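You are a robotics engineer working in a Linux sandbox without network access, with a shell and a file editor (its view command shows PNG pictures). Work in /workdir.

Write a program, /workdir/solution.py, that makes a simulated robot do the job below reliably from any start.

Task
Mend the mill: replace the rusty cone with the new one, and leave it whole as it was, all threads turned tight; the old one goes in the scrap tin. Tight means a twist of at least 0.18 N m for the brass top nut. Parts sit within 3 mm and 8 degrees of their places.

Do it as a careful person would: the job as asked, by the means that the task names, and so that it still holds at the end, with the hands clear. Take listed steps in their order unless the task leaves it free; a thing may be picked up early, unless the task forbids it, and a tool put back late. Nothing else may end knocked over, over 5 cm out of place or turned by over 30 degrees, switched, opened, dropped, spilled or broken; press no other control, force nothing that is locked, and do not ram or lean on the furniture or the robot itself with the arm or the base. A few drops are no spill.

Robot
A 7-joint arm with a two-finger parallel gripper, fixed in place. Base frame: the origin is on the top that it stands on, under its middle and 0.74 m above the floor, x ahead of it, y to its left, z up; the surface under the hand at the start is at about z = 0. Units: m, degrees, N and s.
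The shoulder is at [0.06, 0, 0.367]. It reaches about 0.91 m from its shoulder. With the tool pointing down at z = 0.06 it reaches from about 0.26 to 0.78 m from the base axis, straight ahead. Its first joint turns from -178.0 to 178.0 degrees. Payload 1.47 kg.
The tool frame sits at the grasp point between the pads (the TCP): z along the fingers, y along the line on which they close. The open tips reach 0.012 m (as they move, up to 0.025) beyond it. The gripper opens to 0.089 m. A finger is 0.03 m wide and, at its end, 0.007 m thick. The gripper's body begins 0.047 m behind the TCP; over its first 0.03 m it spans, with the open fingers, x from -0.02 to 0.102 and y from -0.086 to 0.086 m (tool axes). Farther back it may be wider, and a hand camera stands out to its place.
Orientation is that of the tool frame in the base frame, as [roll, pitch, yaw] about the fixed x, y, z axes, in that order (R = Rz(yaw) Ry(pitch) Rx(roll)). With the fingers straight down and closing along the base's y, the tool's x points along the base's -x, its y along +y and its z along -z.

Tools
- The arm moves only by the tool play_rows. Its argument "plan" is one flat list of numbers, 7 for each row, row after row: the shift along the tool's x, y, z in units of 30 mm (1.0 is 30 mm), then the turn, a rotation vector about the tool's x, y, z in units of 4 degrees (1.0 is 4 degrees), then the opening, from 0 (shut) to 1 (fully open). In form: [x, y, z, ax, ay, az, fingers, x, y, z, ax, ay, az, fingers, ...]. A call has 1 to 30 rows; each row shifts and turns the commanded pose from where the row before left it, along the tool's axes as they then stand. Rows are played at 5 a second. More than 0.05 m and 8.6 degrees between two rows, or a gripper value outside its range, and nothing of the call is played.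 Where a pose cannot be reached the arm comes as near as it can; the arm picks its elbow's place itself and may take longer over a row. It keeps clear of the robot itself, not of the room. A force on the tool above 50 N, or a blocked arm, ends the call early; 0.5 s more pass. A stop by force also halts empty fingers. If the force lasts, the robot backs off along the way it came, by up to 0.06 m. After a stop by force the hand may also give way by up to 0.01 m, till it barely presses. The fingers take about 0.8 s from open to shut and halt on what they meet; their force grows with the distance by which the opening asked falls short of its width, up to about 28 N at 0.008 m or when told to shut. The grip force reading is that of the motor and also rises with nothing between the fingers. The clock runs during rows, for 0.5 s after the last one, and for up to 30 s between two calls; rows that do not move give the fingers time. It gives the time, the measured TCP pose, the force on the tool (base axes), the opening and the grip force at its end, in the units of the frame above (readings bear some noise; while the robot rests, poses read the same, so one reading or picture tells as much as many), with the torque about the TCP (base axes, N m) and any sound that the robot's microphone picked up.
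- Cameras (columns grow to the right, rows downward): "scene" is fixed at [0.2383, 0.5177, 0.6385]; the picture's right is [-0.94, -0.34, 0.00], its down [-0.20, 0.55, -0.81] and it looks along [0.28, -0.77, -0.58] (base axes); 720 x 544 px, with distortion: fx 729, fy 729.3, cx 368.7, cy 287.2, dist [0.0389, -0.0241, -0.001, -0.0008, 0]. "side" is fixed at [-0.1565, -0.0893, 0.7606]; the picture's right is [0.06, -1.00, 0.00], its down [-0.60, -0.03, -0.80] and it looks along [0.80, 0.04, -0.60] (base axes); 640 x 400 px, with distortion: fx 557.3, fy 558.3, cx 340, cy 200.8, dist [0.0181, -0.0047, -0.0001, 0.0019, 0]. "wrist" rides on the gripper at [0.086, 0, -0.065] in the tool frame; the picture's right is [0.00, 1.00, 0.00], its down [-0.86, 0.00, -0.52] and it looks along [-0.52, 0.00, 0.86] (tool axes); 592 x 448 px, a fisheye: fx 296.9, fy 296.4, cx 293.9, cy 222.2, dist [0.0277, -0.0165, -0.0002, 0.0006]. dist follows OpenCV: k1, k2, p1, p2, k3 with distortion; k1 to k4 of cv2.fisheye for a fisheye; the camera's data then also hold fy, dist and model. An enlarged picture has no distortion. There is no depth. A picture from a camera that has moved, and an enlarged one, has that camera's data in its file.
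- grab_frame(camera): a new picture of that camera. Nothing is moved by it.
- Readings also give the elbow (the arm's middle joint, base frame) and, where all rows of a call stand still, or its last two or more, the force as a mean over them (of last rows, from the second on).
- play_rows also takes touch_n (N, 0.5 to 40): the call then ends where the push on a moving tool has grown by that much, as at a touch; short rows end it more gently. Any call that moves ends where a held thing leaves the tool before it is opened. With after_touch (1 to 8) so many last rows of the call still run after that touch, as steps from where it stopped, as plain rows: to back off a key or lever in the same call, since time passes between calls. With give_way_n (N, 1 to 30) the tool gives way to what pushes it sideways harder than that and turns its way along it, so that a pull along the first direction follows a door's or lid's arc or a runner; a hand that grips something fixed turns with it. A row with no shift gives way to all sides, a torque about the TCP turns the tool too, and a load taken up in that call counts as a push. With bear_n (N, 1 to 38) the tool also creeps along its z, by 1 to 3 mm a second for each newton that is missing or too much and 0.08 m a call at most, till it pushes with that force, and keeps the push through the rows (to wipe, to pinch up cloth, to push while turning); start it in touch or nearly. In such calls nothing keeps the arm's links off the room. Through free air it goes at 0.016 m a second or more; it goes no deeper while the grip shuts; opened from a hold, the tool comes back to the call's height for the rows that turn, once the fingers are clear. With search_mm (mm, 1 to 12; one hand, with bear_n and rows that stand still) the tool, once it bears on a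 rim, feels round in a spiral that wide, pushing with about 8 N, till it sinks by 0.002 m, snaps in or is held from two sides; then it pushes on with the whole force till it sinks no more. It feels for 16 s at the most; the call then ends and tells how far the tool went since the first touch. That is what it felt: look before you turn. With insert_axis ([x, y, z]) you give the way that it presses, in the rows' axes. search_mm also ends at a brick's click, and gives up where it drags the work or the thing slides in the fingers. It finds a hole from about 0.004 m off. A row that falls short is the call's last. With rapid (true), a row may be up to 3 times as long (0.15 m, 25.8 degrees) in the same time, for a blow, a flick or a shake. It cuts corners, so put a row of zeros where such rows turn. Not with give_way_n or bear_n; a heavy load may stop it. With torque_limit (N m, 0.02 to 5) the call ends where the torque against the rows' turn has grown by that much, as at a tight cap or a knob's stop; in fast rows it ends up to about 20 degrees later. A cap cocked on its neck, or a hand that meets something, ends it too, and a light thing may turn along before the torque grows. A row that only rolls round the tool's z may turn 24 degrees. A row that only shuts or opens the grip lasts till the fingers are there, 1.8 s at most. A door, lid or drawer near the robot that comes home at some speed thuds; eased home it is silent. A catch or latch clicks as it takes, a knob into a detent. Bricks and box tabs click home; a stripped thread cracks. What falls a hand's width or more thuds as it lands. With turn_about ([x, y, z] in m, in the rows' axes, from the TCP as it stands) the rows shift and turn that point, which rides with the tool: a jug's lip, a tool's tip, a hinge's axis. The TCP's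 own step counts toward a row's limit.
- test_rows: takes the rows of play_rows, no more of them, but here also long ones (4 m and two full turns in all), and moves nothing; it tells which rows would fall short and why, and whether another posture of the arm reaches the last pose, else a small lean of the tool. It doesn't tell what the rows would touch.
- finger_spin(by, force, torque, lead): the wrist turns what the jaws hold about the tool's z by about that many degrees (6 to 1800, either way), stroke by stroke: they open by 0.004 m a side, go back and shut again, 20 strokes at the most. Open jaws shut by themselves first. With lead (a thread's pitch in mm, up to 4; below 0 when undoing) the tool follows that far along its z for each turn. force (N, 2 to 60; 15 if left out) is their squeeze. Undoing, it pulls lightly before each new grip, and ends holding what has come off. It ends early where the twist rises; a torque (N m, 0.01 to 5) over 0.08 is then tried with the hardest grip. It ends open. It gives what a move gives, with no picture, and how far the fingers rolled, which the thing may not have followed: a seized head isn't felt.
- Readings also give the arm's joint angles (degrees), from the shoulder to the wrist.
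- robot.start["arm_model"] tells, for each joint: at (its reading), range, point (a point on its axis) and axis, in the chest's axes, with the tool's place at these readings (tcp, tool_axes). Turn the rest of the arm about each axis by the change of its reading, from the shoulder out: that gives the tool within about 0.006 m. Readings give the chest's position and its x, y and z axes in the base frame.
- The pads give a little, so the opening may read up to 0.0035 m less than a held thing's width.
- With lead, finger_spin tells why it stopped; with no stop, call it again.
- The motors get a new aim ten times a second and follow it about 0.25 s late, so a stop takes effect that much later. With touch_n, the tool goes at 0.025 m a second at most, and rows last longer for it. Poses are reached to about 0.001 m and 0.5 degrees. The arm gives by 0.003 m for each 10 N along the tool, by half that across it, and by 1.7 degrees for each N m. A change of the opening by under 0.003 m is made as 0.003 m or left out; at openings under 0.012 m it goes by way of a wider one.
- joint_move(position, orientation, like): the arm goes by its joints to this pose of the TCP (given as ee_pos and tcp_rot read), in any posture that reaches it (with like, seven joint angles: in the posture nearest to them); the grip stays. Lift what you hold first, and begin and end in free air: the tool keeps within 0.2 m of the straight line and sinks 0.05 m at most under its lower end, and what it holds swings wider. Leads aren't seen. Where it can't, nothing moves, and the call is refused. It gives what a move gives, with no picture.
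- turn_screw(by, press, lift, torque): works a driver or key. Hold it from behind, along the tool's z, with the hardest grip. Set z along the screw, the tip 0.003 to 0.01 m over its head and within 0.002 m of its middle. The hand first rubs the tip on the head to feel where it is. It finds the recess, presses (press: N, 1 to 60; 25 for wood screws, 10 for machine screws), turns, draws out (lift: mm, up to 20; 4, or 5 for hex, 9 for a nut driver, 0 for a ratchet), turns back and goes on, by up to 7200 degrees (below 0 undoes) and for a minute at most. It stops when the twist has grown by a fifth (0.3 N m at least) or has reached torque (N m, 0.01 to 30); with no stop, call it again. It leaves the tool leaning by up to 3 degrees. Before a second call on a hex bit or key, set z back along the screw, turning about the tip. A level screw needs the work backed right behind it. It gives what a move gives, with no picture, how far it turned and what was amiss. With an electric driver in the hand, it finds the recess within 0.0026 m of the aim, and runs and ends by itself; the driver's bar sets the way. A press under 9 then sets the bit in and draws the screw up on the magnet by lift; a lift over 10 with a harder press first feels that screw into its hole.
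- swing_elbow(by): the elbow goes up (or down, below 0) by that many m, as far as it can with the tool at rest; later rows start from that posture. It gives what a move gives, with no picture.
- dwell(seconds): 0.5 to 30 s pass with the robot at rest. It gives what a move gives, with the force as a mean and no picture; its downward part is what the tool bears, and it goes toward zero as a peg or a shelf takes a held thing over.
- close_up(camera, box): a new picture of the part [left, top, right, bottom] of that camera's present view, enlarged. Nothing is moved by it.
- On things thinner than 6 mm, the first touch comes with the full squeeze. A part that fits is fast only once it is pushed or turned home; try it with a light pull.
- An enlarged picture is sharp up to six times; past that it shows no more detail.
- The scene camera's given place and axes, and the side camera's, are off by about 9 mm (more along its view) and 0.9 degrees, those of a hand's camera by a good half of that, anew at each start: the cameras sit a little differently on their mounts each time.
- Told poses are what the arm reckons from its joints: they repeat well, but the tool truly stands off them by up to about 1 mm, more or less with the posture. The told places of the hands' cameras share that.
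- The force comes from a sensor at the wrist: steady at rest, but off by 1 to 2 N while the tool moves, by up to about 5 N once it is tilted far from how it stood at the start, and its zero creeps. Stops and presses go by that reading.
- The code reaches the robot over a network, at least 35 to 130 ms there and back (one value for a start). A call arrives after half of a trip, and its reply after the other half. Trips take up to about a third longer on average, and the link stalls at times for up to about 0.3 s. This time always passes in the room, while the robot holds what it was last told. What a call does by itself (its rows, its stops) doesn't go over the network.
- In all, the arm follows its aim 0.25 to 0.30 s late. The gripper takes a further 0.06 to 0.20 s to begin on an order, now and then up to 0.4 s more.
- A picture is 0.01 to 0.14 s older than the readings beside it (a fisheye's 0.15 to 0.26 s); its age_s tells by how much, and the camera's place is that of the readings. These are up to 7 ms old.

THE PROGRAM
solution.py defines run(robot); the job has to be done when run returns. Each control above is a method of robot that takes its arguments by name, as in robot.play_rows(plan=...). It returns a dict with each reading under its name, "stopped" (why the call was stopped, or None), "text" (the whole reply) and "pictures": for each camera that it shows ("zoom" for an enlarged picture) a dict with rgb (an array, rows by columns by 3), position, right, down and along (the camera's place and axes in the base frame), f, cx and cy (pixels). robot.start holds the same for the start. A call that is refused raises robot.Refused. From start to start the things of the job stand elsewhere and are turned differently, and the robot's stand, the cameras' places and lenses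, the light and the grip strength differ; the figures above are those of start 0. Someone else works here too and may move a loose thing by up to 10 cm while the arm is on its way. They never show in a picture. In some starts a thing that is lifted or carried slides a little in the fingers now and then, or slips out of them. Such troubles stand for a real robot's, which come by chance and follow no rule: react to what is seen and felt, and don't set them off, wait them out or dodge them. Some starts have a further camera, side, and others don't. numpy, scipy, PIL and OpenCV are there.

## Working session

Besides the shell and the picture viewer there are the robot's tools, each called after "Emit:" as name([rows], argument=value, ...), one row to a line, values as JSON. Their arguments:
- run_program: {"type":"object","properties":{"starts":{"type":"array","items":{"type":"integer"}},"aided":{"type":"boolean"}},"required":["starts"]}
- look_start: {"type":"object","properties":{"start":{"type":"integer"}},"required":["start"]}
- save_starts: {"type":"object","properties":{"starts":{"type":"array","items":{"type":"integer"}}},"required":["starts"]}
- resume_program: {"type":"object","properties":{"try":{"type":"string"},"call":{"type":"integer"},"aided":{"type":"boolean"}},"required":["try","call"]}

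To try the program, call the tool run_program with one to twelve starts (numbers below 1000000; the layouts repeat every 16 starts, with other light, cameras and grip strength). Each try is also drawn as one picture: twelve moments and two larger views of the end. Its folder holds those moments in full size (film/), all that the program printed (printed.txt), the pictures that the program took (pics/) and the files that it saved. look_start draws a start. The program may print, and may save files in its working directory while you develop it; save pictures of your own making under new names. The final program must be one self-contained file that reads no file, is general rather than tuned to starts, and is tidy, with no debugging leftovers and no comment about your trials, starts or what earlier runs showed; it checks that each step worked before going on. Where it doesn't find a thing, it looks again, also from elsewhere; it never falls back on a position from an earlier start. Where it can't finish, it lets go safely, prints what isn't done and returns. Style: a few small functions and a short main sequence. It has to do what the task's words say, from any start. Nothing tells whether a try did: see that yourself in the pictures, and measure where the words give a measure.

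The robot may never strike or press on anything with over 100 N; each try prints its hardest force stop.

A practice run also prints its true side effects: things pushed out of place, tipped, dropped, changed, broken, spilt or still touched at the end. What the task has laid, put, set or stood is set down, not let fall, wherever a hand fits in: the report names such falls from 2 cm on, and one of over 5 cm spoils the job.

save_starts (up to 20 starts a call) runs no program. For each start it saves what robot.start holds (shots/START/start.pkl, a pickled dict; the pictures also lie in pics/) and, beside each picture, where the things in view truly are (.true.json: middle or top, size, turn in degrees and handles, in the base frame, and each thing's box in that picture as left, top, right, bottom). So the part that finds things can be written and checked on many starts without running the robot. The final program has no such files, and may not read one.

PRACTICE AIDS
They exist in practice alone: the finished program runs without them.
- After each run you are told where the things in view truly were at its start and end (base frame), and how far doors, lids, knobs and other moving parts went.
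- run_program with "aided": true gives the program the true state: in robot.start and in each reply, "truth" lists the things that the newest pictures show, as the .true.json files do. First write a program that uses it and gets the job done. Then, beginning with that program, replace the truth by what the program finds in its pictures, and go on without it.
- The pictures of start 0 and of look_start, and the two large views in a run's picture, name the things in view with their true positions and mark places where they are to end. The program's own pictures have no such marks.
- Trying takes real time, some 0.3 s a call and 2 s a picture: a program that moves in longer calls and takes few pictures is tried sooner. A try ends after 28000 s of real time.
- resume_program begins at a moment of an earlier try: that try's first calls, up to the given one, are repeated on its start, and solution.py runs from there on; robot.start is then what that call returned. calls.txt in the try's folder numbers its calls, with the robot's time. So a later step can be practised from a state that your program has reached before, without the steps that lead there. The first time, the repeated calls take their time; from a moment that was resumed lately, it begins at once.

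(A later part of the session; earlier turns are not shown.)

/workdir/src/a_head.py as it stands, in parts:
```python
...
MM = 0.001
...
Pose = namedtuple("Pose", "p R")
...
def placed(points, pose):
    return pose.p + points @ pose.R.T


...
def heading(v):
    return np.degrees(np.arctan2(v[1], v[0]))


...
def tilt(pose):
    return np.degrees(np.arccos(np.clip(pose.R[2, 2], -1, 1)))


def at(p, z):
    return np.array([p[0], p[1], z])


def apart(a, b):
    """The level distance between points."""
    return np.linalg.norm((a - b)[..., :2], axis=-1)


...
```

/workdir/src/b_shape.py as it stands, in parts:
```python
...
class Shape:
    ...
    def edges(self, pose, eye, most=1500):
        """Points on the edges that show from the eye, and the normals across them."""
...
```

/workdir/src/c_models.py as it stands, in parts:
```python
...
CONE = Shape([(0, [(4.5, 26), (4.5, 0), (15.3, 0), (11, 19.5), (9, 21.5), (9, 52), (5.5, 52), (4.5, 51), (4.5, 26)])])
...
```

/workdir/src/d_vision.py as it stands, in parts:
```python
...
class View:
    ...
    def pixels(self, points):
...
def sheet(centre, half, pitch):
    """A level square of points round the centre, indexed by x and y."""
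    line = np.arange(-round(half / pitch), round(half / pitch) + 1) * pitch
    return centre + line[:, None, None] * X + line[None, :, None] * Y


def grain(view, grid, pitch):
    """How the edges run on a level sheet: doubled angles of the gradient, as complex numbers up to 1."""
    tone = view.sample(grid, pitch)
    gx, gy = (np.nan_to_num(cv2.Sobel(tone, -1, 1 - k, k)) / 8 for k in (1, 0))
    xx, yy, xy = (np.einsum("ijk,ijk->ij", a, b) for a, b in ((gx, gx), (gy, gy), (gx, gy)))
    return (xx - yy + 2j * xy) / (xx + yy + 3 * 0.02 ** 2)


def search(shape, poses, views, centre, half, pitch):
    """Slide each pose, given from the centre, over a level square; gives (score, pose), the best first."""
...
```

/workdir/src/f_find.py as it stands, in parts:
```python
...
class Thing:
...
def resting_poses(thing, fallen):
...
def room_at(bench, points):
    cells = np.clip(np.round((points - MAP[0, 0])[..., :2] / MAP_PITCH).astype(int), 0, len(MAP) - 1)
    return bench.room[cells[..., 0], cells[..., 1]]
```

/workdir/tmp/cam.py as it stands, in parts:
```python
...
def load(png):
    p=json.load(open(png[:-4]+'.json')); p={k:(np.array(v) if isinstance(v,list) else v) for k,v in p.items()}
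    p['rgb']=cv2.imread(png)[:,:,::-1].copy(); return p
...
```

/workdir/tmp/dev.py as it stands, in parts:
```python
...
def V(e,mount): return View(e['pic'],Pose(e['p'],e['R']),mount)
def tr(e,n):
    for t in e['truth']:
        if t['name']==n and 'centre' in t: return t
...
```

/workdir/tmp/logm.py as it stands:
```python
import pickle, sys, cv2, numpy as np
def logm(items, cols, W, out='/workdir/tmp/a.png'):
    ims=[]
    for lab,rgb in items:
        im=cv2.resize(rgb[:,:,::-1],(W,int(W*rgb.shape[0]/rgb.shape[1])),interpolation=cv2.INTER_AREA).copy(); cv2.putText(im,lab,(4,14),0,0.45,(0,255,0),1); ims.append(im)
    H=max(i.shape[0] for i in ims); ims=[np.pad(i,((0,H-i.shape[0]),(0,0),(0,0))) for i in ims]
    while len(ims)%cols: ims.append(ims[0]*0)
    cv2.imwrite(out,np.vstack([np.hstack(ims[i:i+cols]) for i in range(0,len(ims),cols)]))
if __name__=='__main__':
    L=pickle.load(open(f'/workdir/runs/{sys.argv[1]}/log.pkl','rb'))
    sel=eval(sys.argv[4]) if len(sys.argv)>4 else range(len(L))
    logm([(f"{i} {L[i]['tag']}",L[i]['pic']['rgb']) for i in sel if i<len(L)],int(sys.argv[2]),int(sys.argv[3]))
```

```bash
cd /workdir && cat tmp/dev.py; sed -n '165,190p;222,228p' runs/013_start0/trace.txt | cut -c1-200; grep -nE '!!|==|see_|recognised|left the' runs/013_start3/trace.txt | cut -c1-170 | sed -n '12,140p'
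```

```text
import sys, pickle, glob, time, re, os
sys.path.insert(0,'/workdir/tmp')
from logm import logm
exec(compile(''.join(open(f).read() for f in sorted(glob.glob('/workdir/src/[a-z]_*.py'))),'src','exec'))
np.set_printoptions(precision=2, suppress=True, linewidth=160)
def L(run): return pickle.load(open(f'/workdir/runs/{run}/log.pkl','rb'))
def V(e,mount): return View(e['pic'],Pose(e['p'],e['R']),mount)
def tr(e,n):
    for t in e['truth']:
        if t['name']==n and 'centre' in t: return t
def overlay(view, items, k=2):
    im=cv2.resize(view.picture['rgb'],None,fx=k,fy=k,interpolation=cv2.INTER_CUBIC)
    im=(255*(im/255.)**0.75).astype(np.uint8)
    for sh,pose in items:
        p,_=sh.edges(pose,view.eye)
        for u,v in (view.pixels(p)+0.5)*k-0.5:
            if abs(u)<1e4 and abs(v)<1e4: cv2.circle(im,(int(u*8),int(v*8)),10,(0,255,0),-1,cv2.LINE_AA,3)
    return im
RUNS=['010_start0','010_start1','010_start2','010_start3']
118 424s play_r [ 624.  -151.1   26.9] y53 l-0 F [ 0.9  0.2 -0.4] w22.7 j [-42  56  30  95 -40  41 136]  
119 426s play_r touch_n=15 [ 623.8 -151.1   56.2] y53 l-0 F [ 0.4  0.2 -1. ] w22.7 j [-44  52  33  97 -39  44 136]  
120 429s play_r [481.5   0.3 249.6] y84 l-0 F [ 0.6  0.3 -0.8] w22.7 j [-68  -8  68 134  10  50  89]  
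121 pic 42 close_up
    recognised mill True like 0.44 tint [4 7] [551.3  -8.   80.5] y-6.6 t0.0 err [ 0.3 -0.  -0.5] y-96 t0
122 431s play_r [551.9  -7.5 250.2] y84 l-0 F [ 0.8  0.4 -0.7] w22.7 j [-60  20  64 118 -22  55 112]  
123 433s play_r [550.8  -6.7 212.5] y84 l-0 F [ 0.6  0.3 -0.7] w22.7 j [-56  24  59 120 -27  51 115]  
124 pic 43 close_up
    see_held crank True like 0.67 [ 0.1 -0.  26.2] lean -0.1 err [-0.7  0.5  0.6] y-95 t0
125 435s play_r [551.2  -7.3 191.8] y83 l0 F [ 0.8  0.2 -0.9] w22.7 j [-54  26  56 121 -29  48 116]  
126 437s play_r touch_n=6 [551.2  -7.5 164.6] y83 l0 F [0.2 0.  0.5] w22.7 j [-52  29  53 121 -33  46 119]  stopped in row 2: the force on the tool changed by as much as was asked; the commanded pose 
127 438s play_r [551.2  -7.5 164.6] y83 l0 F [ 0.8  0.  -0.2] w38.5 j [-52  29  53 121 -33  46 119]  
128 440s play_r [551.7  -7.2 214.6] y83 l0 F [ 0.6  0.4 -0.3] w38.5 j [-56  23  58 120 -25  51 114]  
129 443s play_r [551.6  -7.2 249.6] y-211 l-0 F [0.8 0.1 0. ] w38.5 j [-68  29  75 117 -33  59  53]  
130 pic 44 close_up
    recognised mill True like 0.68 tint [3 5] [550.5  -7.8  80.5] y-6.6 t0.0 err [-0.5  0.2 -0.5] y-96 t0
131 pic 45 close_up
    see_on_shaft crank like 0.52 dz11.1 [551.  -40.7 165.8] y-89.5 t1.1 err [ 4.   1.3 13.8] y-96 t7
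== put_aside crank
132 447s play_r [550.6  -7.6 249.7] y-211 l-0 F [1.  0.2 0.2] w38.5 j [-69  29  75 118 -33  59  53]  
133 pic 46 close_up
    recognised mill True like 0.70 tint [3 5] [550.6  -7.6  80.5] y-6.6 t0.0 err [-0.4  0.4 -0.5] y-96 t0
134 pic 47 close_up
    see_on_shaft crank like 0.75 dz0.6 [547.5 -41.3 152.1] y-95.8 t6.1 err [0.5 0.7 0.1] y-96 t7
135 453s play_r [550.8  -7.3 250.1] y84 l-0 F [ 1.   0.3 -0.1] w38.5 j [-60  19  63 118 -21  55 110]  
136 454s play_r [550.8  -7.  214.2] y84 l-0 F [0.8 0.4 0.1] w38.5 j [-57  23  59 120 -26  51 114]  
158 490s play_r [ 631.3 -162.6   26.5] y72 l-0 F [ 1.3 -0.3  0.5] w22.7 j [-44  58  33  92 -43  43 118]  
159 492s play_r touch_n=15 [ 631.1 -162.9   56.7] y72 l-0 F [ 0.8  0.1 -0.7] w22.7 j [-46  55  36  94 -42  46 117]  
160 496s play_r [482.4   0.2 250.1] y83 l-0 F [ 0.8  0.3 -0.7] w22.7 j [-73  -9  72 133  11  50  88]  
161 pic 52 close_up
    recognised mill False like 0.29 tint [4 8] [555.2  -7.5  80.5] y-8.1 t0.0 err [ 4.2  0.5 -0.5] y-96 t0
162 499s play_r [483.3   0.2 359.6] y60 l-0 F [ 0.7  0.4 -0.6] w22.7 j [-69 -22  61 121  20  71 103]  
163 pic 53 grab_frame
37:== put_aside top nut
40:    recognised mill True like 0.66 tint [10 10] [ 227.  -410.7   86.1] y79.2 t0.0 err [0.  0.3 5.1] y-101 t0
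42:    see_on_shaft top nut like 0.64 dz0.8 [ 227.  -410.7  162.4] y-0.0 t0.0 err [0.  0.3 1.4] y-101 t0
52:== set_down
56:    see_held top nut True like 0.69 [ 0.3  0.  27.4] lean -2.4 err [ 0.4 -0.2  0.3] y129 t0
64:    recognised top nut True like 0.90 tint [24 81] [  43.5 -467.9   10.6] y78.9 t0.0 err [-0.5  1.1 -0.4] y129 t0
65:== put_aside crank
68:    recognised mill True like 0.60 tint [7 9] [ 227.  -410.3   80.5] y79.1 t0.0 err [ 0.   0.7 -0.5] y-101 t0
70:    see_on_shaft crank like 0.79 dz0.8 [ 221.  -443.6  151.9] y-100.3 t6.6 err [-0.   1.4 -0.1] y-101 t7
75:== set_down
78:    see_held crank True like 0.61 [-0.5  0.  28.4] lean 7.9 err [-1.2  0.9 -2.1] y-19 t7
86:    recognised crank True like 0.87 tint [61 15] [  11.5 -580.2   17. ] y-19.3 t0.0 err [ 0.5  0.8 -0. ] y-19 t0
87:== scrap rusty cone
90:    recognised mill True like 0.75 tint [ 8 10] [ 226.8 -410.5   80.5] y79.1 t0.0 err [-0.2  0.5 -0.5] y-101 t0
92:    see_on_shaft rusty cone like 0.67 dz0.1 [ 226.9 -410.5  112.1] y-0.0 t0.0 err [-0.1  0.5  0.1] y-101 t0
100:    recognised scrap tin True like 0.71 tint [ 4 11] [ 318.4 -577.7   11. ] y66.5 t0.0 err [-0.6  0.3  0. ] y-114 t0
103:    recognised scrap tin True like 0.71 tint [ 5 12] [ 318. -578.   11.] y66.4 t0.0 err [-1.  0.  0.] y-114 t0
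104:== set_down
107:    see_held rusty cone True like 0.70 [-0.6 -0.  51.1] lean 0.9 err [-0.3 -0.3  1.4] y-167 t0
115:    recognised rusty cone True like 0.82 tint [46 30] [ 317.7 -577.3   30. ] y-68.0 t0.0 err [-0.3  0.7 -0. ] y-167 t0
116:== put_on new cone
117:== fetch new cone
120:    recognised new cone True like 0.59 tint [13 15] [ 152.3 -543.8   26. ] y12.0 t0.0 err [0.3 0.2 0. ] y88 t0
123:    recognised new cone True like 0.55 tint [15 18] [ 152.1 -543.7   26. ] y20.0 t0.0 err [0.1 0.3 0. ] y88 t0
126:    recognised new cone True like 0.65 tint [33 42] [ 152.9 -543.5   26. ] y20.0 t0.0 err [0.9 0.5 0. ] y88 t0
133:    recognised mill True like 0.89 tint [3 7] [ 227.3 -410.7   80.5] y79.3 t0.0 err [ 0.3  0.3 -0.5] y-101 t0
137:    see_held new cone True like 0.63 [ 0.3  0.2 51.3] lean -0.3 err [-0.6  0.1  0.7] y66 t0
144:    recognised mill True like 0.74 tint [5 9] [ 227.3 -410.3   80.5] y79.0 t0.0 err [ 0.3  0.7 -0.5] y-101 t0
146:    see_on_shaft new cone like 0.32 dz9.5 [ 227.4 -410.3  121.5] y0.0 t0.0 err [0.4 0.7 9.5] y66 t0
147:== put_aside new cone
150:    recognised mill True like 0.73 tint [5 9] [ 227.1 -410.5   80.5] y79.1 t0.0 err [ 0.1  0.5 -0.5] y-101 t0
152:    see_on_shaft new cone like 0.44 dz1.3 [ 227.2 -410.5  113.3] y0.0 t0.0 err [0.2 0.5 1.3] y66 t0
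158:== set_down
159:114 373s play_r [ -36.2 -387.1  249.7] y-205 l-0 F [0.  0.2 0.1] w0.0 j [-53 -11 -50 138 -11  50 -70]  stopped in row 12: the held thing left the tool
160:!! TROUBLE the part slipped out of the fingers
161:== back_off
167:    recognised new cone False like 0.25 tint [11 13] [ 175.4 -556.8   12.1] y-128.1 t97.0 err [ 152.4 -202.8    0.1] y164 t97
169:    recognised new cone False like 0.18 tint [ 9 13] [ 205.3 -583.9   12.1] y-129.7 t97.0 err [ 182.3 -229.9    0.1] y164 t97
171:    recognised new cone False like 0.10 tint [ 9 11] [ 255.8 -650.2   12.1] y-122.9 t97.0 err [ 232.8 -296.2    0.1] y164 t97
173:    recognised new cone True like 0.52 tint [10 13] [ 191.7 -571.5   12.1] y-126.5 t97.0 err [ 168.7 -217.5    0.1] y164 t97
174:== put_on new cone
175:== fetch new cone
179:    recognised new cone False like 0.05 tint [23 36] [ 203.8 -570.5   12.1] y-126.7 t97.0 err [ 180.8 -216.5    0.1] y164 t97
184:    recognised new cone False like 0.38 tint [30 25] [ 473.4 -574.3   12.1] y-83.8 t97.0 err [ 450.4 -220.3    0.1] y164 t97
186:    recognised new cone False like 0.07 tint [2 6] [ 471.4 -634.8   12.1] y-94.4 t97.0 err [ 448.4 -280.8    0.1] y164 t97
188:    recognised new cone False like 0.30 tint [23 38] [ 252.1 -636.4   12.1] y57.4 t97.0 err [ 229.1 -282.4    0.1] y164 t97
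190:    recognised new cone False like 0.43 tint [23 39] [ 282.2 -648.6   12.1] y-94.1 t97.0 err [ 259.2 -294.6    0.1] y164 t97
192:    recognised new cone False like 0.13 tint [4 7] [ 282.2 -390.7   12.1] y-28.5 t97.0 err [259.2 -36.7   0.1] y164 t97
196:    recognised new cone False like 0.35 tint [ 3 10] [ 278.2 -586.3   16.1] y-114.1 t97.0 err [ 255.2 -232.3    4.1] y164 t97
198:    recognised new cone False like 0.25 tint [24 34] [-115.8 -663.2   12.1] y98.4 t97.0 err [-138.8 -309.2    0.1] y164 t97
200:    recognised new cone False like 0.18 tint [26 44] [ -50.1 -350.1   12.1] y-126.2 t97.0 err [-73.1   3.9   0.1] y164 t97
202:    recognised new cone False like 0.18 tint [ 8 11] [ -83.1 -621.9   12.1] y94.7 t97.0 err [-106.1 -267.9    0.1] y164 t97
204:    recognised new cone False like 0.19 tint [28 43] [-117.9 -280.    12.1] y-128.4 t97.0 err [-140.9   74.     0.1] y164 t97
205:== rummage new cone
208:    recognised mill True like 0.84 tint [5 9] [ 227.2 -410.4   80.5] y79.0 t0.0 err [ 0.2  0.6 -0.5] y-101 t0
210:    see_on_shaft new cone like 0.06 dzNone None 
217:    recognised new cone True like 0.35 tint [4 8] [ 227.3 -395.7  133. ] y106.8 t94.5 err [204.3 -41.7 121. ] y164 t97
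220:    recognised new cone True like 0.36 tint [4 7] [ 234.4 -411.8  133. ] y99.4 t94.5 err [211.4 -57.8 121. ] y164 t97
223:    recognised new cone True like 0.37 tint [4 7] [ 234.7 -416.3  133. ] y94.3 t94.5 err [211.7 -62.3 121. ] y164 t97
226:    recognised new cone False like 0.33 tint [3 6] [ 235.5 -419.4  133. ] y90.3 t94.5 err [212.5 -65.4 121. ] y164 t97
230:    recognised new cone False like 0.18 tint [13 21] [ 229.8 -329.1   12.1] y-78.5 t97.0 err [206.8  24.9   0.1] y164 t97
232:    recognised new cone False like 0.25 tint [27 34] [ 494.6 -187.1   12.1] y107.3 t97.0 err [471.6 166.9   0.1] y164 t97
234:    recognised new cone False like 0.09 tint [ 3 10] [ 356.4 -565.1   16.1] y38.2 t97.0 err [ 333.4 -211.1    4.1] y164 t97
236:    recognised new cone False like 0.29 tint [27 31] [ 196.6 -186.7   12.1] y-14.6 t97.0 err [173.6 167.3   0.1] y164 t97
238:    recognised new cone False like 0.19 tint [3 8] [ 389.6 -134.5   12.1] y-35.9 t97.0 err [366.6 219.5   0.1] y164 t97
242:    recognised new cone False like 0.22 tint [ 7 16] [ 282.4 -604.8   16.1] y151.6 t97.0 err [ 259.4 -250.8    4.1] y164 t97
244:    recognised new cone False like 0.28 tint [ 5 12] [ 312.7 -535.9   16.1] y163.9 t97.0 err [ 289.7 -181.9    4.1] y164 t97
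246:    recognised new cone False like 0.24 tint [ 5 10] [ 163.4 -437.6   12.1] y-97.4 t97.0 err [140.4 -83.6   0.1] y164 t97
248:    recognised new cone False like 0.16 tint [17 26] [ 220.2 -322.6   12.1] y-102.8 t97.0 err [197.2  31.4   0.1] y164 t97
250:    recognised new cone False like 0.35 tint [19 28] [ -17.4 -554.    12.1] y-69.6 t97.0 err [ -40.4 -200.     0.1] y164 t97
251:== rummage new cone
254:    recognised mill True like 0.84 tint [5 8] [ 227.2 -410.6   80.5] y79.1 t0.0 err [ 0.2  0.4 -0.5] y-101 t0
256:    see_on_shaft new cone like 0.14 dzNone None 
263:    recognised new cone True like 0.37 tint [4 8] [ 227.6 -395.5  128.8] y107.9 t94.2 err [204.6 -41.5 116.8] y164 t97
266:    recognised new cone True like 0.35 tint [4 8] [ 233.4 -410.2  128.8] y107.1 t94.2 err [210.4 -56.2 116.8] y164 t97
269:    recognised new cone True like 0.41 tint [3 7] [ 235.6 -416.   128.8] y102.0 t94.2 err [212.6 -62.  116.8] y164 t97
270:!! TROUBLE the new cone does not stay put
271:== back_off
274:== put_on new cone
275:== fetch new cone
282:!! TROUBLE the fingers did not get the new cone
283:== back_off
289:    recognised new cone False like 0.28 tint [27 30] [ 199.8 -477.4   12.1] y61.9 t97.0 err [ 176.8 -123.4    0.1] y164 t97
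291:    recognised new cone False like 0.27 tint [ 4 10] [ 317.5 -557.    16.1] y61.9 t97.0 err [ 294.5 -203.     4.1] y164 t97
293:    recognised new cone False like 0.27 tint [20 24] [ 148.9 -366.3   12.1] y-12.1 t97.0 err [125.9 -12.3   0.1] y164 t97
295:    recognised new cone False like 0.29 tint [27 34] [ 196.2 -187.5   12.1] y-11.9 t97.0 err [173.2 166.5   0.1] y164 t97
297:    recognised new cone False like 0.26 tint [17 22] [ 157.7 -356.    12.1] y-11.7 t97.0 err [134.7  -2.    0.1] y164 t97
301:    recognised new cone True like 0.72 tint [29 36] [ 222.5 -476.9   12.1] y107.7 t97.0 err [ 199.5 -122.9    0.1] y164 t97
302:== put_on new cone
303:== fetch new cone
304:!! TROUBLE the fingers cannot get at the new cone
305:== back_off
308:== put_on new cone
309:== fetch new cone
310:!! TROUBLE the fingers cannot get at the new cone
```

```bash
cd /workdir && cat >> tmp/dev.py <<'EOF'
def L2(run):
    d=pickle.load(open(f'/workdir/runs/{run}/log.pkl','rb'))
    for e in d['log']: e['pic']['rgb']=cv2.imdecode(e['pic']['rgb'],1)
    return d
def show(ims,cols=3,w=520,name='a'):
    ims=[cv2.resize(i,(w,int(w*i.shape[0]/i.shape[1])),interpolation=cv2.INTER_AREA) for i in ims]
    h=max(i.shape[0] for i in ims); ims=[np.pad(i,((0,h-i.shape[0]),(0,0),(0,0))) for i in ims]
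    while len(ims)%cols: ims.append(ims[0]*0)
    cv2.imwrite(f'/workdir/tmp/{name}.png',np.vstack([np.hstack(ims[i:i+cols]) for i in range(0,len(ims),cols)])[...,::-1])
EOF
grep -n -B1 -E 'True like 0.(52|72|35)|like 0.32|like 0.43 ' runs/013_start3/trace.txt | cut -c1-150; sed -n 161,166p runs/013_start3/trace.txt | cut -c1-150; grep -n grab runs/013_start3/trace.txt
```

```text
145-105 pic 37 close_up
146:    see_on_shaft new cone like 0.32 dz9.5 [ 227.4 -410.3  121.5] y0.0 t0.0 err [0.4 0.7 9.5] y66 t0
--
172-122 pic 44 close_up
173:    recognised new cone True like 0.52 tint [10 13] [ 191.7 -571.5   12.1] y-126.5 t97.0 err [ 168.7 -217.5    0.1] y164 t97
--
189-132 pic 50 close_up
190:    recognised new cone False like 0.43 tint [23 39] [ 282.2 -648.6   12.1] y-94.1 t97.0 err [ 259.2 -294.6    0.1] y164 t97
--
216-149 pic 62 close_up
217:    recognised new cone True like 0.35 tint [4 8] [ 227.3 -395.7  133. ] y106.8 t94.5 err [204.3 -41.7 121. ] y164 t97
--
265-180 pic 83 close_up
266:    recognised new cone True like 0.35 tint [4 8] [ 233.4 -410.2  128.8] y107.1 t94.2 err [210.4 -56.2 116.8] y164 t97
--
300-202 pic 92 close_up
301:    recognised new cone True like 0.72 tint [29 36] [ 222.5 -476.9   12.1] y107.7 t97.0 err [ 199.5 -122.9    0.1] y164 t97
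== back_off
115 375s dwell seconds=2 [ -36.3 -387.2  249.6] y-205 l-0 F [ 0.   0.2 -0.3] w0.0 j [-53 -11 -50 138 -11  49 -70]  
116 376s play_r [ -36.3 -387.2  249.6] y-205 l-0 F [ 0.1  0.1 -0.2] w0.0 j [-53 -11 -50 138 -11  49 -70]  
117 382s play_r [ -36.5 -387.2  360. ] y-35 l-0 F [-0.1  0.3 -0.1] w0.0 j [-78 -16 -23 127  -7  68 117]  
118 pic 40 grab_frame
119 pic 41 close_up
1:1 pic 0 grab_frame
4:4 pic 1 grab_frame
18:12 pic 8 grab_frame
22:15 pic 10 grab_frame
26:19 pic 12 grab_frame
29:22 pic 14 grab_frame
165:118 pic 40 grab_frame
182:128 pic 46 grab_frame
194:135 pic 52 grab_frame
228:157 pic 66 grab_frame
240:164 pic 72 grab_frame
287:194 pic 85 grab_frame
299:201 pic 91 grab_frame
```

```bash
cd /workdir && python3 - <<'EOF'
exec(open('tmp/dev.py').read())
d=L2('013_start3'); g=lambda i:d['log'][i]['pic']['rgb']
e=L2('013_start0'); h=lambda i:e['log'][i]['pic']['rgb']
show([g(37),g(40),g(44),g(62),g(92),g(52),h(45),h(47),h(52)],3,480)
EOF
```

```text
(no output)
```

View /workdir/tmp/a.png

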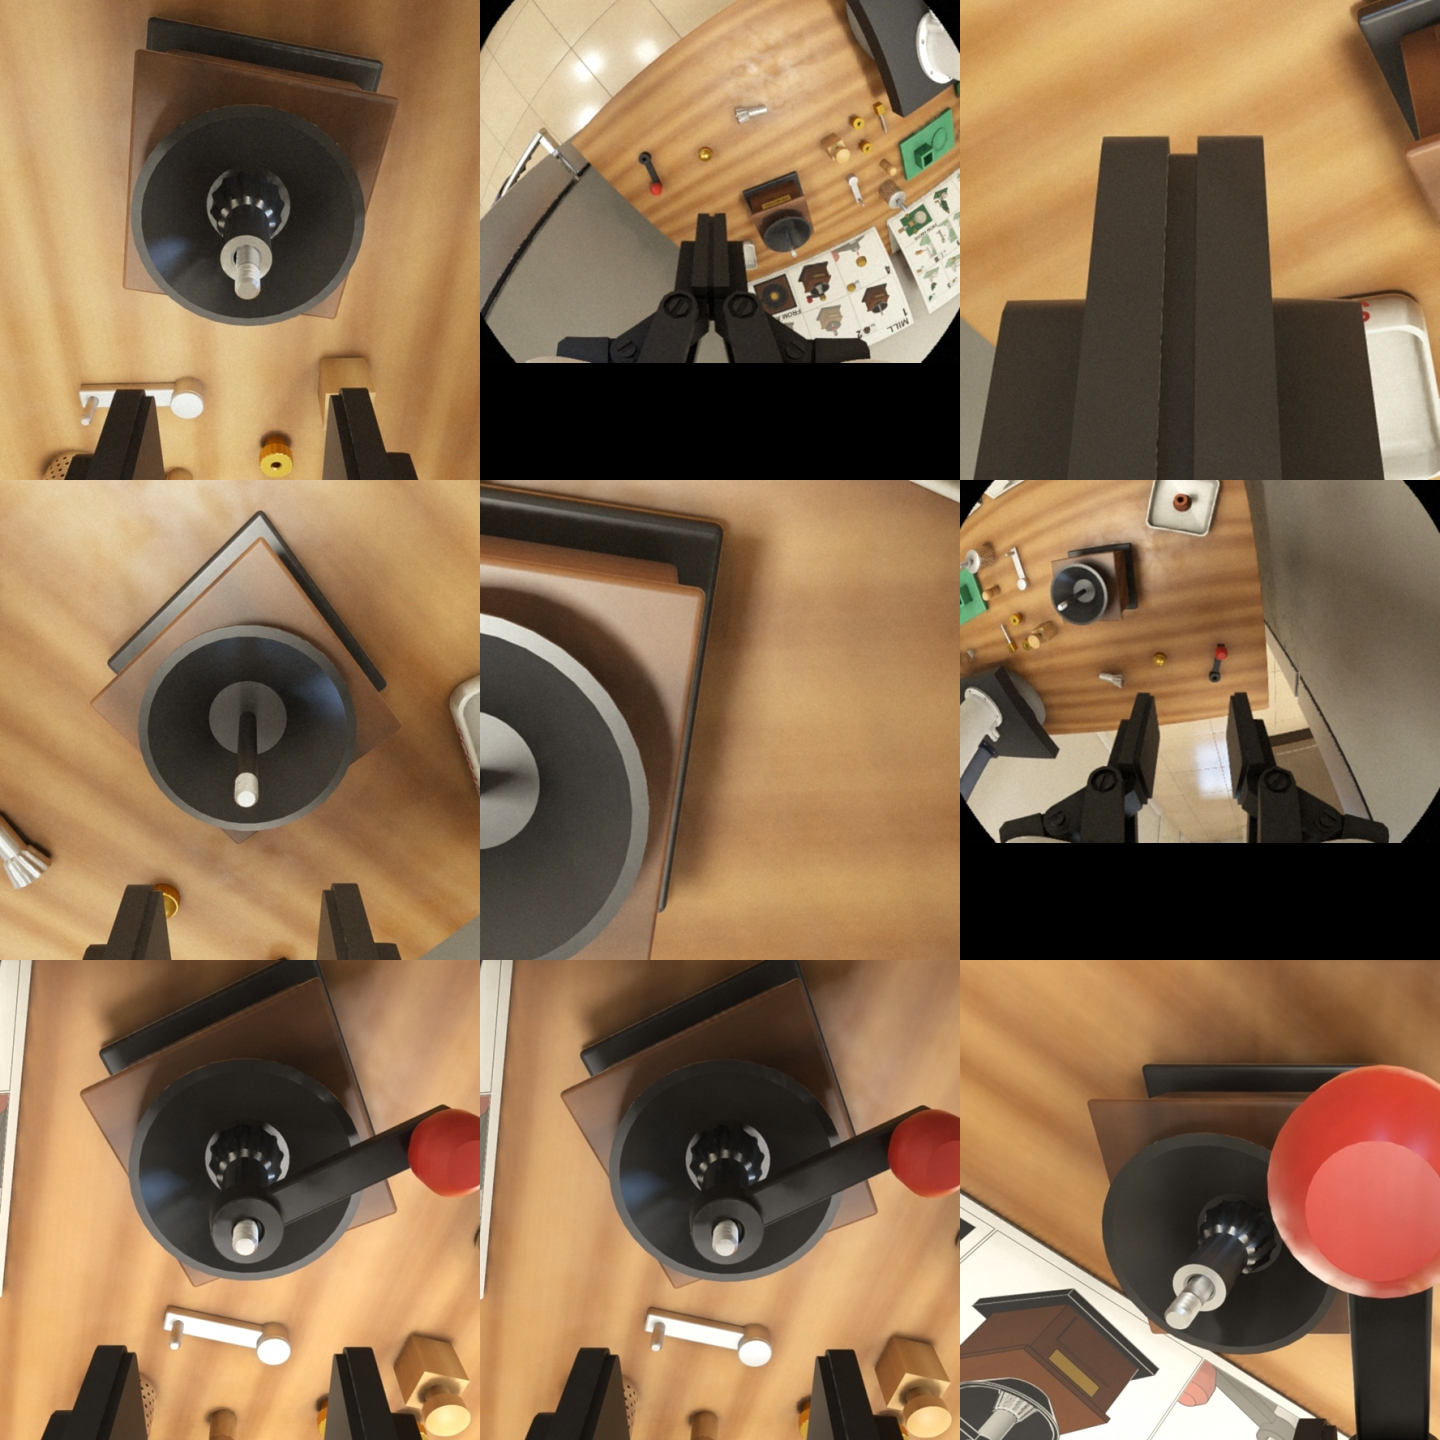

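```bash
cd /workdir && python3 - <<'EOF'
exec(open('tmp/dev.py').read())
d=L2('013_start3'); m=d['mount']
class B: pass
b=B(); b.room=d['room']
th=Thing("new cone", CONE, (0, 0, 25, 4), (0.2, 0.22), rests=[(Y, 97), (Y, 180)])
print(room_at(b,np.array([.023,-.354,0])))
for k in (40,46,52,66,72,85,91):
    e=d['log'][k]; fr=V(e,m)
    t0=time.time()
    pitch, poses = 1.5*MM, resting_poses(th, True)
    tiles = sheet(at(fr.hand.p, 0), 0.2, 0.2).reshape(-1, 3)
    found = sorted([one for tile in tiles for one in search(th.shape, poses, [fr], tile, 0.1, pitch)],key=lambda o:-o[0])
    seen=[];out=[]
    for s,p in found:
        mid=placed(CONE.middle,p)
        if any(apart(mid,q)<.015 for q in seen): continue
        seen.append(mid)
        if apart(mid,np.array([.023,-.354,0]))<.01: print(k,'true rank',len(seen),s,'top',found[0][0],time.time()-t0); break
cv2.imwrite('tmp/a.png',np.uint8(np.clip(d['room']*1500+128,0,255))[::-1,::-1])
EOF
```

```text
0.13102671483327358
40 true rank 16 0.53310645 top 0.8233651 2.3050360679626465
52 true rank 28 0.55999315 top 0.848074 2.3207449913024902
72 true rank 46 0.4343077 top 0.827319 2.2922732830047607
91 true rank 42 0.4921592 top 0.8448698 2.2171409130096436
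```

```bash
cd /workdir && python3 - <<'EOF'
import pickle,numpy as np,json,glob
np.set_printoptions(precision=4,suppress=True)
s=pickle.load(open('shots/0/start.pkl','rb'))
am=s['arm_model']
for k,v in am.items():
    if k=='joints':
        for j in v: print(j)
    else: print(k,v)
for n in range(16):
    T={}
    for f in glob.glob(f'shots/{n}/pics/*.true.json'):
        J=json.load(open(f)); J=J if isinstance(J,list) else J.get('things',J)
        for t in J:
            if 'centre' in t: T[t['name']]=t['centre']
    print(n,*[f"{k[:6]} r{np.hypot(*T[k][:2]):.3f} az{np.degrees(np.arctan2(T[k][1],T[k][0])):.0f}" for k in ('pimento mill','new cone','scrap tin') if k in T])
EOF
grep -E 'play_r' runs/010_start1/trace.txt 2>/dev/null | head -3; ls runs/010_start1
```

```text
at [77.15, -56.7, -48.79, 134.41, -38.95, 90.56, -135.4]
range [[-175.0, 175.0], [-116.0, 118.0], [-175.0, 175.0], [-3.0, 181.0], [-175.0, 175.0], [-95.0, 178.0], [-175.0, 175.0]]
point [[0.06, 0.0, 0.0], [0.06, 0.0, 0.0], [0.0055, -0.2388, 0.1609], [0.0483, -0.229, 0.1898], [0.3258, -0.0235, 0.2532], [0.3258, -0.0235, 0.2532], [0.3798, 0.0299, 0.1562]]
axis [[0.0, 0.0, 1.0], [-0.975, 0.2223, 0.0], [-0.1858, -0.8149, 0.549], [-0.5504, 0.5491, 0.6288], [0.7115, 0.7026, 0.0092], [-0.7027, 0.7115, 0.0003], [-0.0006, -0.0001, -1.0]]
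slides [False, False, False, False, False, False, False]
tcp [0.3798, 0.0299, 0.0064]
tool_axes [[-1.0, -0.0006, 0.0006], [-0.0006, 1.0, -0.0001], [-0.0006, -0.0001, -1.0]]
0 piment r0.551 az-1 new co r0.557 az-24 scrap  r0.430 az-21
1 piment r0.725 az-65 new co r0.500 az-59
2 piment r0.687 az-60 new co r0.452 az-50
3 piment r0.470 az-61 new co r0.565 az-74 scrap  r0.660 az-61
4 piment r0.686 az-55 new co r0.473 az-63 scrap  r0.497 az-48
5 piment r0.637 az-6 new co r0.596 az-34 scrap  r0.470 az-20
6 piment r0.615 az-56 new co r0.534 az-69
7 piment r0.629 az-53 new co r0.707 az-63
8 piment r0.579 az-55 new co r0.693 az-72 scrap  r0.570 az-78
9 piment r0.589 az-49 new co r0.569 az-83 scrap  r0.474 az-62
10 piment r0.552 az-48 new co r0.523 az-67 scrap  r0.504 az-87
11 piment r0.589 az-55 new co r0.747 az-78
12 piment r0.631 az-81 new co r0.588 az-47 scrap  r0.552 az-60
13 piment r0.716 az-60 new co r0.671 az-70 scrap  r0.519 az-52
14 piment r0.633 az-52 new co r0.489 az-84 scrap  r0.532 az-68
15 piment r0.562 az-51 new co r0.743 az-71 scrap  r0.590 az-69
calls.txt
film
film.png
log.pkl
pics
printed.txt
solution.py
```

```bash
cd /workdir && python3 - <<'EOF'
import pickle,numpy as np,json,glob
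np.set_printoptions(precision=3,suppress=True)
for n in range(16):
    s=pickle.load(open(f'shots/{n}/start.pkl','rb'))
    sh=np.array(s['chest position'])+np.array(s['chest axes']).T@np.array(s['arm_model']['point'][0])
    T={}
    for f in glob.glob(f'shots/{n}/pics/*.true.json'):
        J=json.load(open(f)); J=J if isinstance(J,list) else J.get('things',J)
        for t in J:
            if 'centre' in t: T[t['name']]=np.array(t['centre'])
    print(n,sh,np.array(s['ee_pos']),*[f"{k[:6]} rho{np.hypot(*(T[k]-sh)[:2]):.3f}" for k in ('pimento mill','new cone','scrap tin') if k in T])
EOF
```

```text
0 [0.06  0.    0.367] [0.38  0.03  0.373] piment rho0.491 new co rho0.503 scrap  rho0.374
1 [ 0.06  -0.     0.367] [ 0.429 -0.172  0.357] piment rho0.703 new co rho0.472
2 [0.06  0.    0.367] [ 0.242 -0.297  0.359] piment rho0.659 new co rho0.416
3 [0.06  0.    0.367] [ 0.248 -0.372  0.395] piment rho0.444 new co rho0.552 scrap  rho0.634
4 [0.06  0.    0.367] [ 0.158 -0.334  0.365] piment rho0.653 new co rho0.449 scrap  rho0.459
5 [ 0.06  -0.     0.367] [ 0.382 -0.348  0.341] piment rho0.578 new co rho0.547 scrap  rho0.414
6 [ 0.06  -0.     0.367] [-0.09  -0.43   0.393] piment rho0.584 new co rho0.515
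7 [0.06  0.    0.367] [ 0.366 -0.283  0.428] piment rho0.595 new co rho0.682
8 [ 0.06  -0.     0.367] [-0.113 -0.498  0.364] piment rho0.546 new co rho0.677 scrap  rho0.560
9 [ 0.06  -0.     0.367] [-0.008 -0.497  0.379] piment rho0.551 new co rho0.564 scrap  rho0.449
10 [0.06  0.    0.367] [-0.03  -0.387  0.405] piment rho0.514 new co rho0.503 scrap  rho0.504
11 [0.06  0.    0.367] [ 0.43  -0.172  0.347] piment rho0.557 new co rho0.737
12 [ 0.06  -0.     0.367] [ 0.036 -0.404  0.349] piment rho0.625 new co rho0.548 scrap  rho0.525
13 [0.06  0.    0.367] [ 0.043 -0.437  0.343] piment rho0.688 new co rho0.653 scrap  rho0.485
14 [0.06  0.    0.367] [ 0.166 -0.317  0.383] piment rho0.598 new co rho0.486 scrap  rho0.512
15 [0.06  0.    0.367] [ 0.042 -0.458  0.356] piment rho0.527 new co rho0.726 scrap  rho0.571
```

```bash
cd /workdir
cat > tmp/t_bal.py <<'EOF'
exec(open('/workdir/tmp/dev.py').read())
def even(angles, floor=.04):
    bins=(angles%np.pi/np.pi*5.999).astype(int)
    w=1/(np.bincount(bins)[bins]/len(bins)+floor); return w/w.sum()
def search2(shape, poses, views, centre, half, pitch, floor=.04):
    size, layers, found = 2 * round(half / pitch) + 1, {}, []
    margin = int((shape.radius + max(apart(placed(shape.middle, pose), 0 * Z) for pose in poses)) / pitch) + 3
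    places = sheet(centre, half, pitch)
    for pose in poses:
        total = np.zeros((size, size), np.float32)
        for view in views:
            points, normals = shape.edges(Pose(centre + pose.p, pose.R), view.eye, most=400)
            levels = np.round(points[:, 2] / (2 * pitch))
            ray = view.eye - points
            across=np.cross(normals,ray); across=np.cross(np.cross(across,ray),Z)
            points = points + ray * ((levels * 2 * pitch - points[:, 2]) / ray[:, 2])[:, None]
            cells = np.clip(np.round((points - centre)[:, :2] / pitch), -margin, margin).astype(int) + margin
            ang=np.arctan2(normals[:, 1], normals[:, 0])
            turns = np.exp(-2j * ang) * even(ang,floor) / len(views)
            for level, (i, j), way in zip(levels.tolist(), cells.tolist(), turns.tolist()):
                if (view, level) not in layers:
                    grid = sheet(at(centre, level * 2 * pitch), (size // 2 + margin) * pitch, pitch)
                    layers[view, level] = grain(view, grid, pitch)
                total += (layers[view, level][i:i + size, j:j + size] * way).real
        peaks = total == ndimage.maximum_filter(total, int(0.03 / pitch))
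        found += [(total[peaks][k], Pose(places[peaks][k] + pose.p, pose.R)) for k in np.argsort(-total[peaks])[:3]]
    return sorted(found, key=lambda one: -one[0])
d=L2('013_start3'); m=d['mount']
th=Thing("new cone", CONE, (0, 0, 25, 4), (0.2, 0.22), rests=[(Y, 97), (Y, 180)])
for floor in (.02,.06):
  for k in (40,46,52,72,91):
    e=d['log'][k]; fr=V(e,m)
    pitch, poses = 1.5*MM, resting_poses(th, True)
    tiles = sheet(at(fr.hand.p, 0), 0.2, 0.2).reshape(-1, 3)
    found = sorted([one for tile in tiles for one in search2(th.shape, poses, [fr], tile, 0.1, pitch,floor)],key=lambda o:-o[0])
    seen=[];out=[]
    for s,p in found:
        mid=placed(CONE.middle,p)
        if any(apart(mid,q)<.015 for q in seen): continue
        seen.append(mid)
        if apart(mid,np.array([.023,-.354,0]))<.01: print(floor,k,'true rank',len(seen),s,'top',found[0][0],tilt(p),heading(p.R[:,2])); break
ims=[]
for k in (40,52,72,91):
    e=d['log'][k]; fr=V(e,m); t=tr(e,'new cone'); 
    u,v=fr.pixels(np.array([.023,-.354,.012])).astype(int); ims.append(cv2.resize(e['pic']['rgb'][max(v-30,0):v+30,u-30:u+30],(360,360),interpolation=cv2.INTER_CUBIC))
show(ims,4,360)
EOF
python3 tmp/t_bal.py
```

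```text
0.02 40 true rank 1 0.6067536 top 0.6067536 97.0 70.0
0.02 52 true rank 4 0.48724923 top 0.7975631 97.0 70.0
0.02 72 true rank 5 0.49683732 top 0.73456573 97.0 80.0
0.02 91 true rank 4 0.51009476 top 0.79025537 97.0 59.99999999999999
0.06 40 true rank 1 0.59033126 top 0.59033126 97.0 70.0
0.06 52 true rank 6 0.49978086 top 0.7925371 97.0 70.0
0.06 72 true rank 7 0.48368374 top 0.7233582 97.0 80.0
0.06 91 true rank 6 0.5015676 top 0.7863466 97.0 59.99999999999999
```

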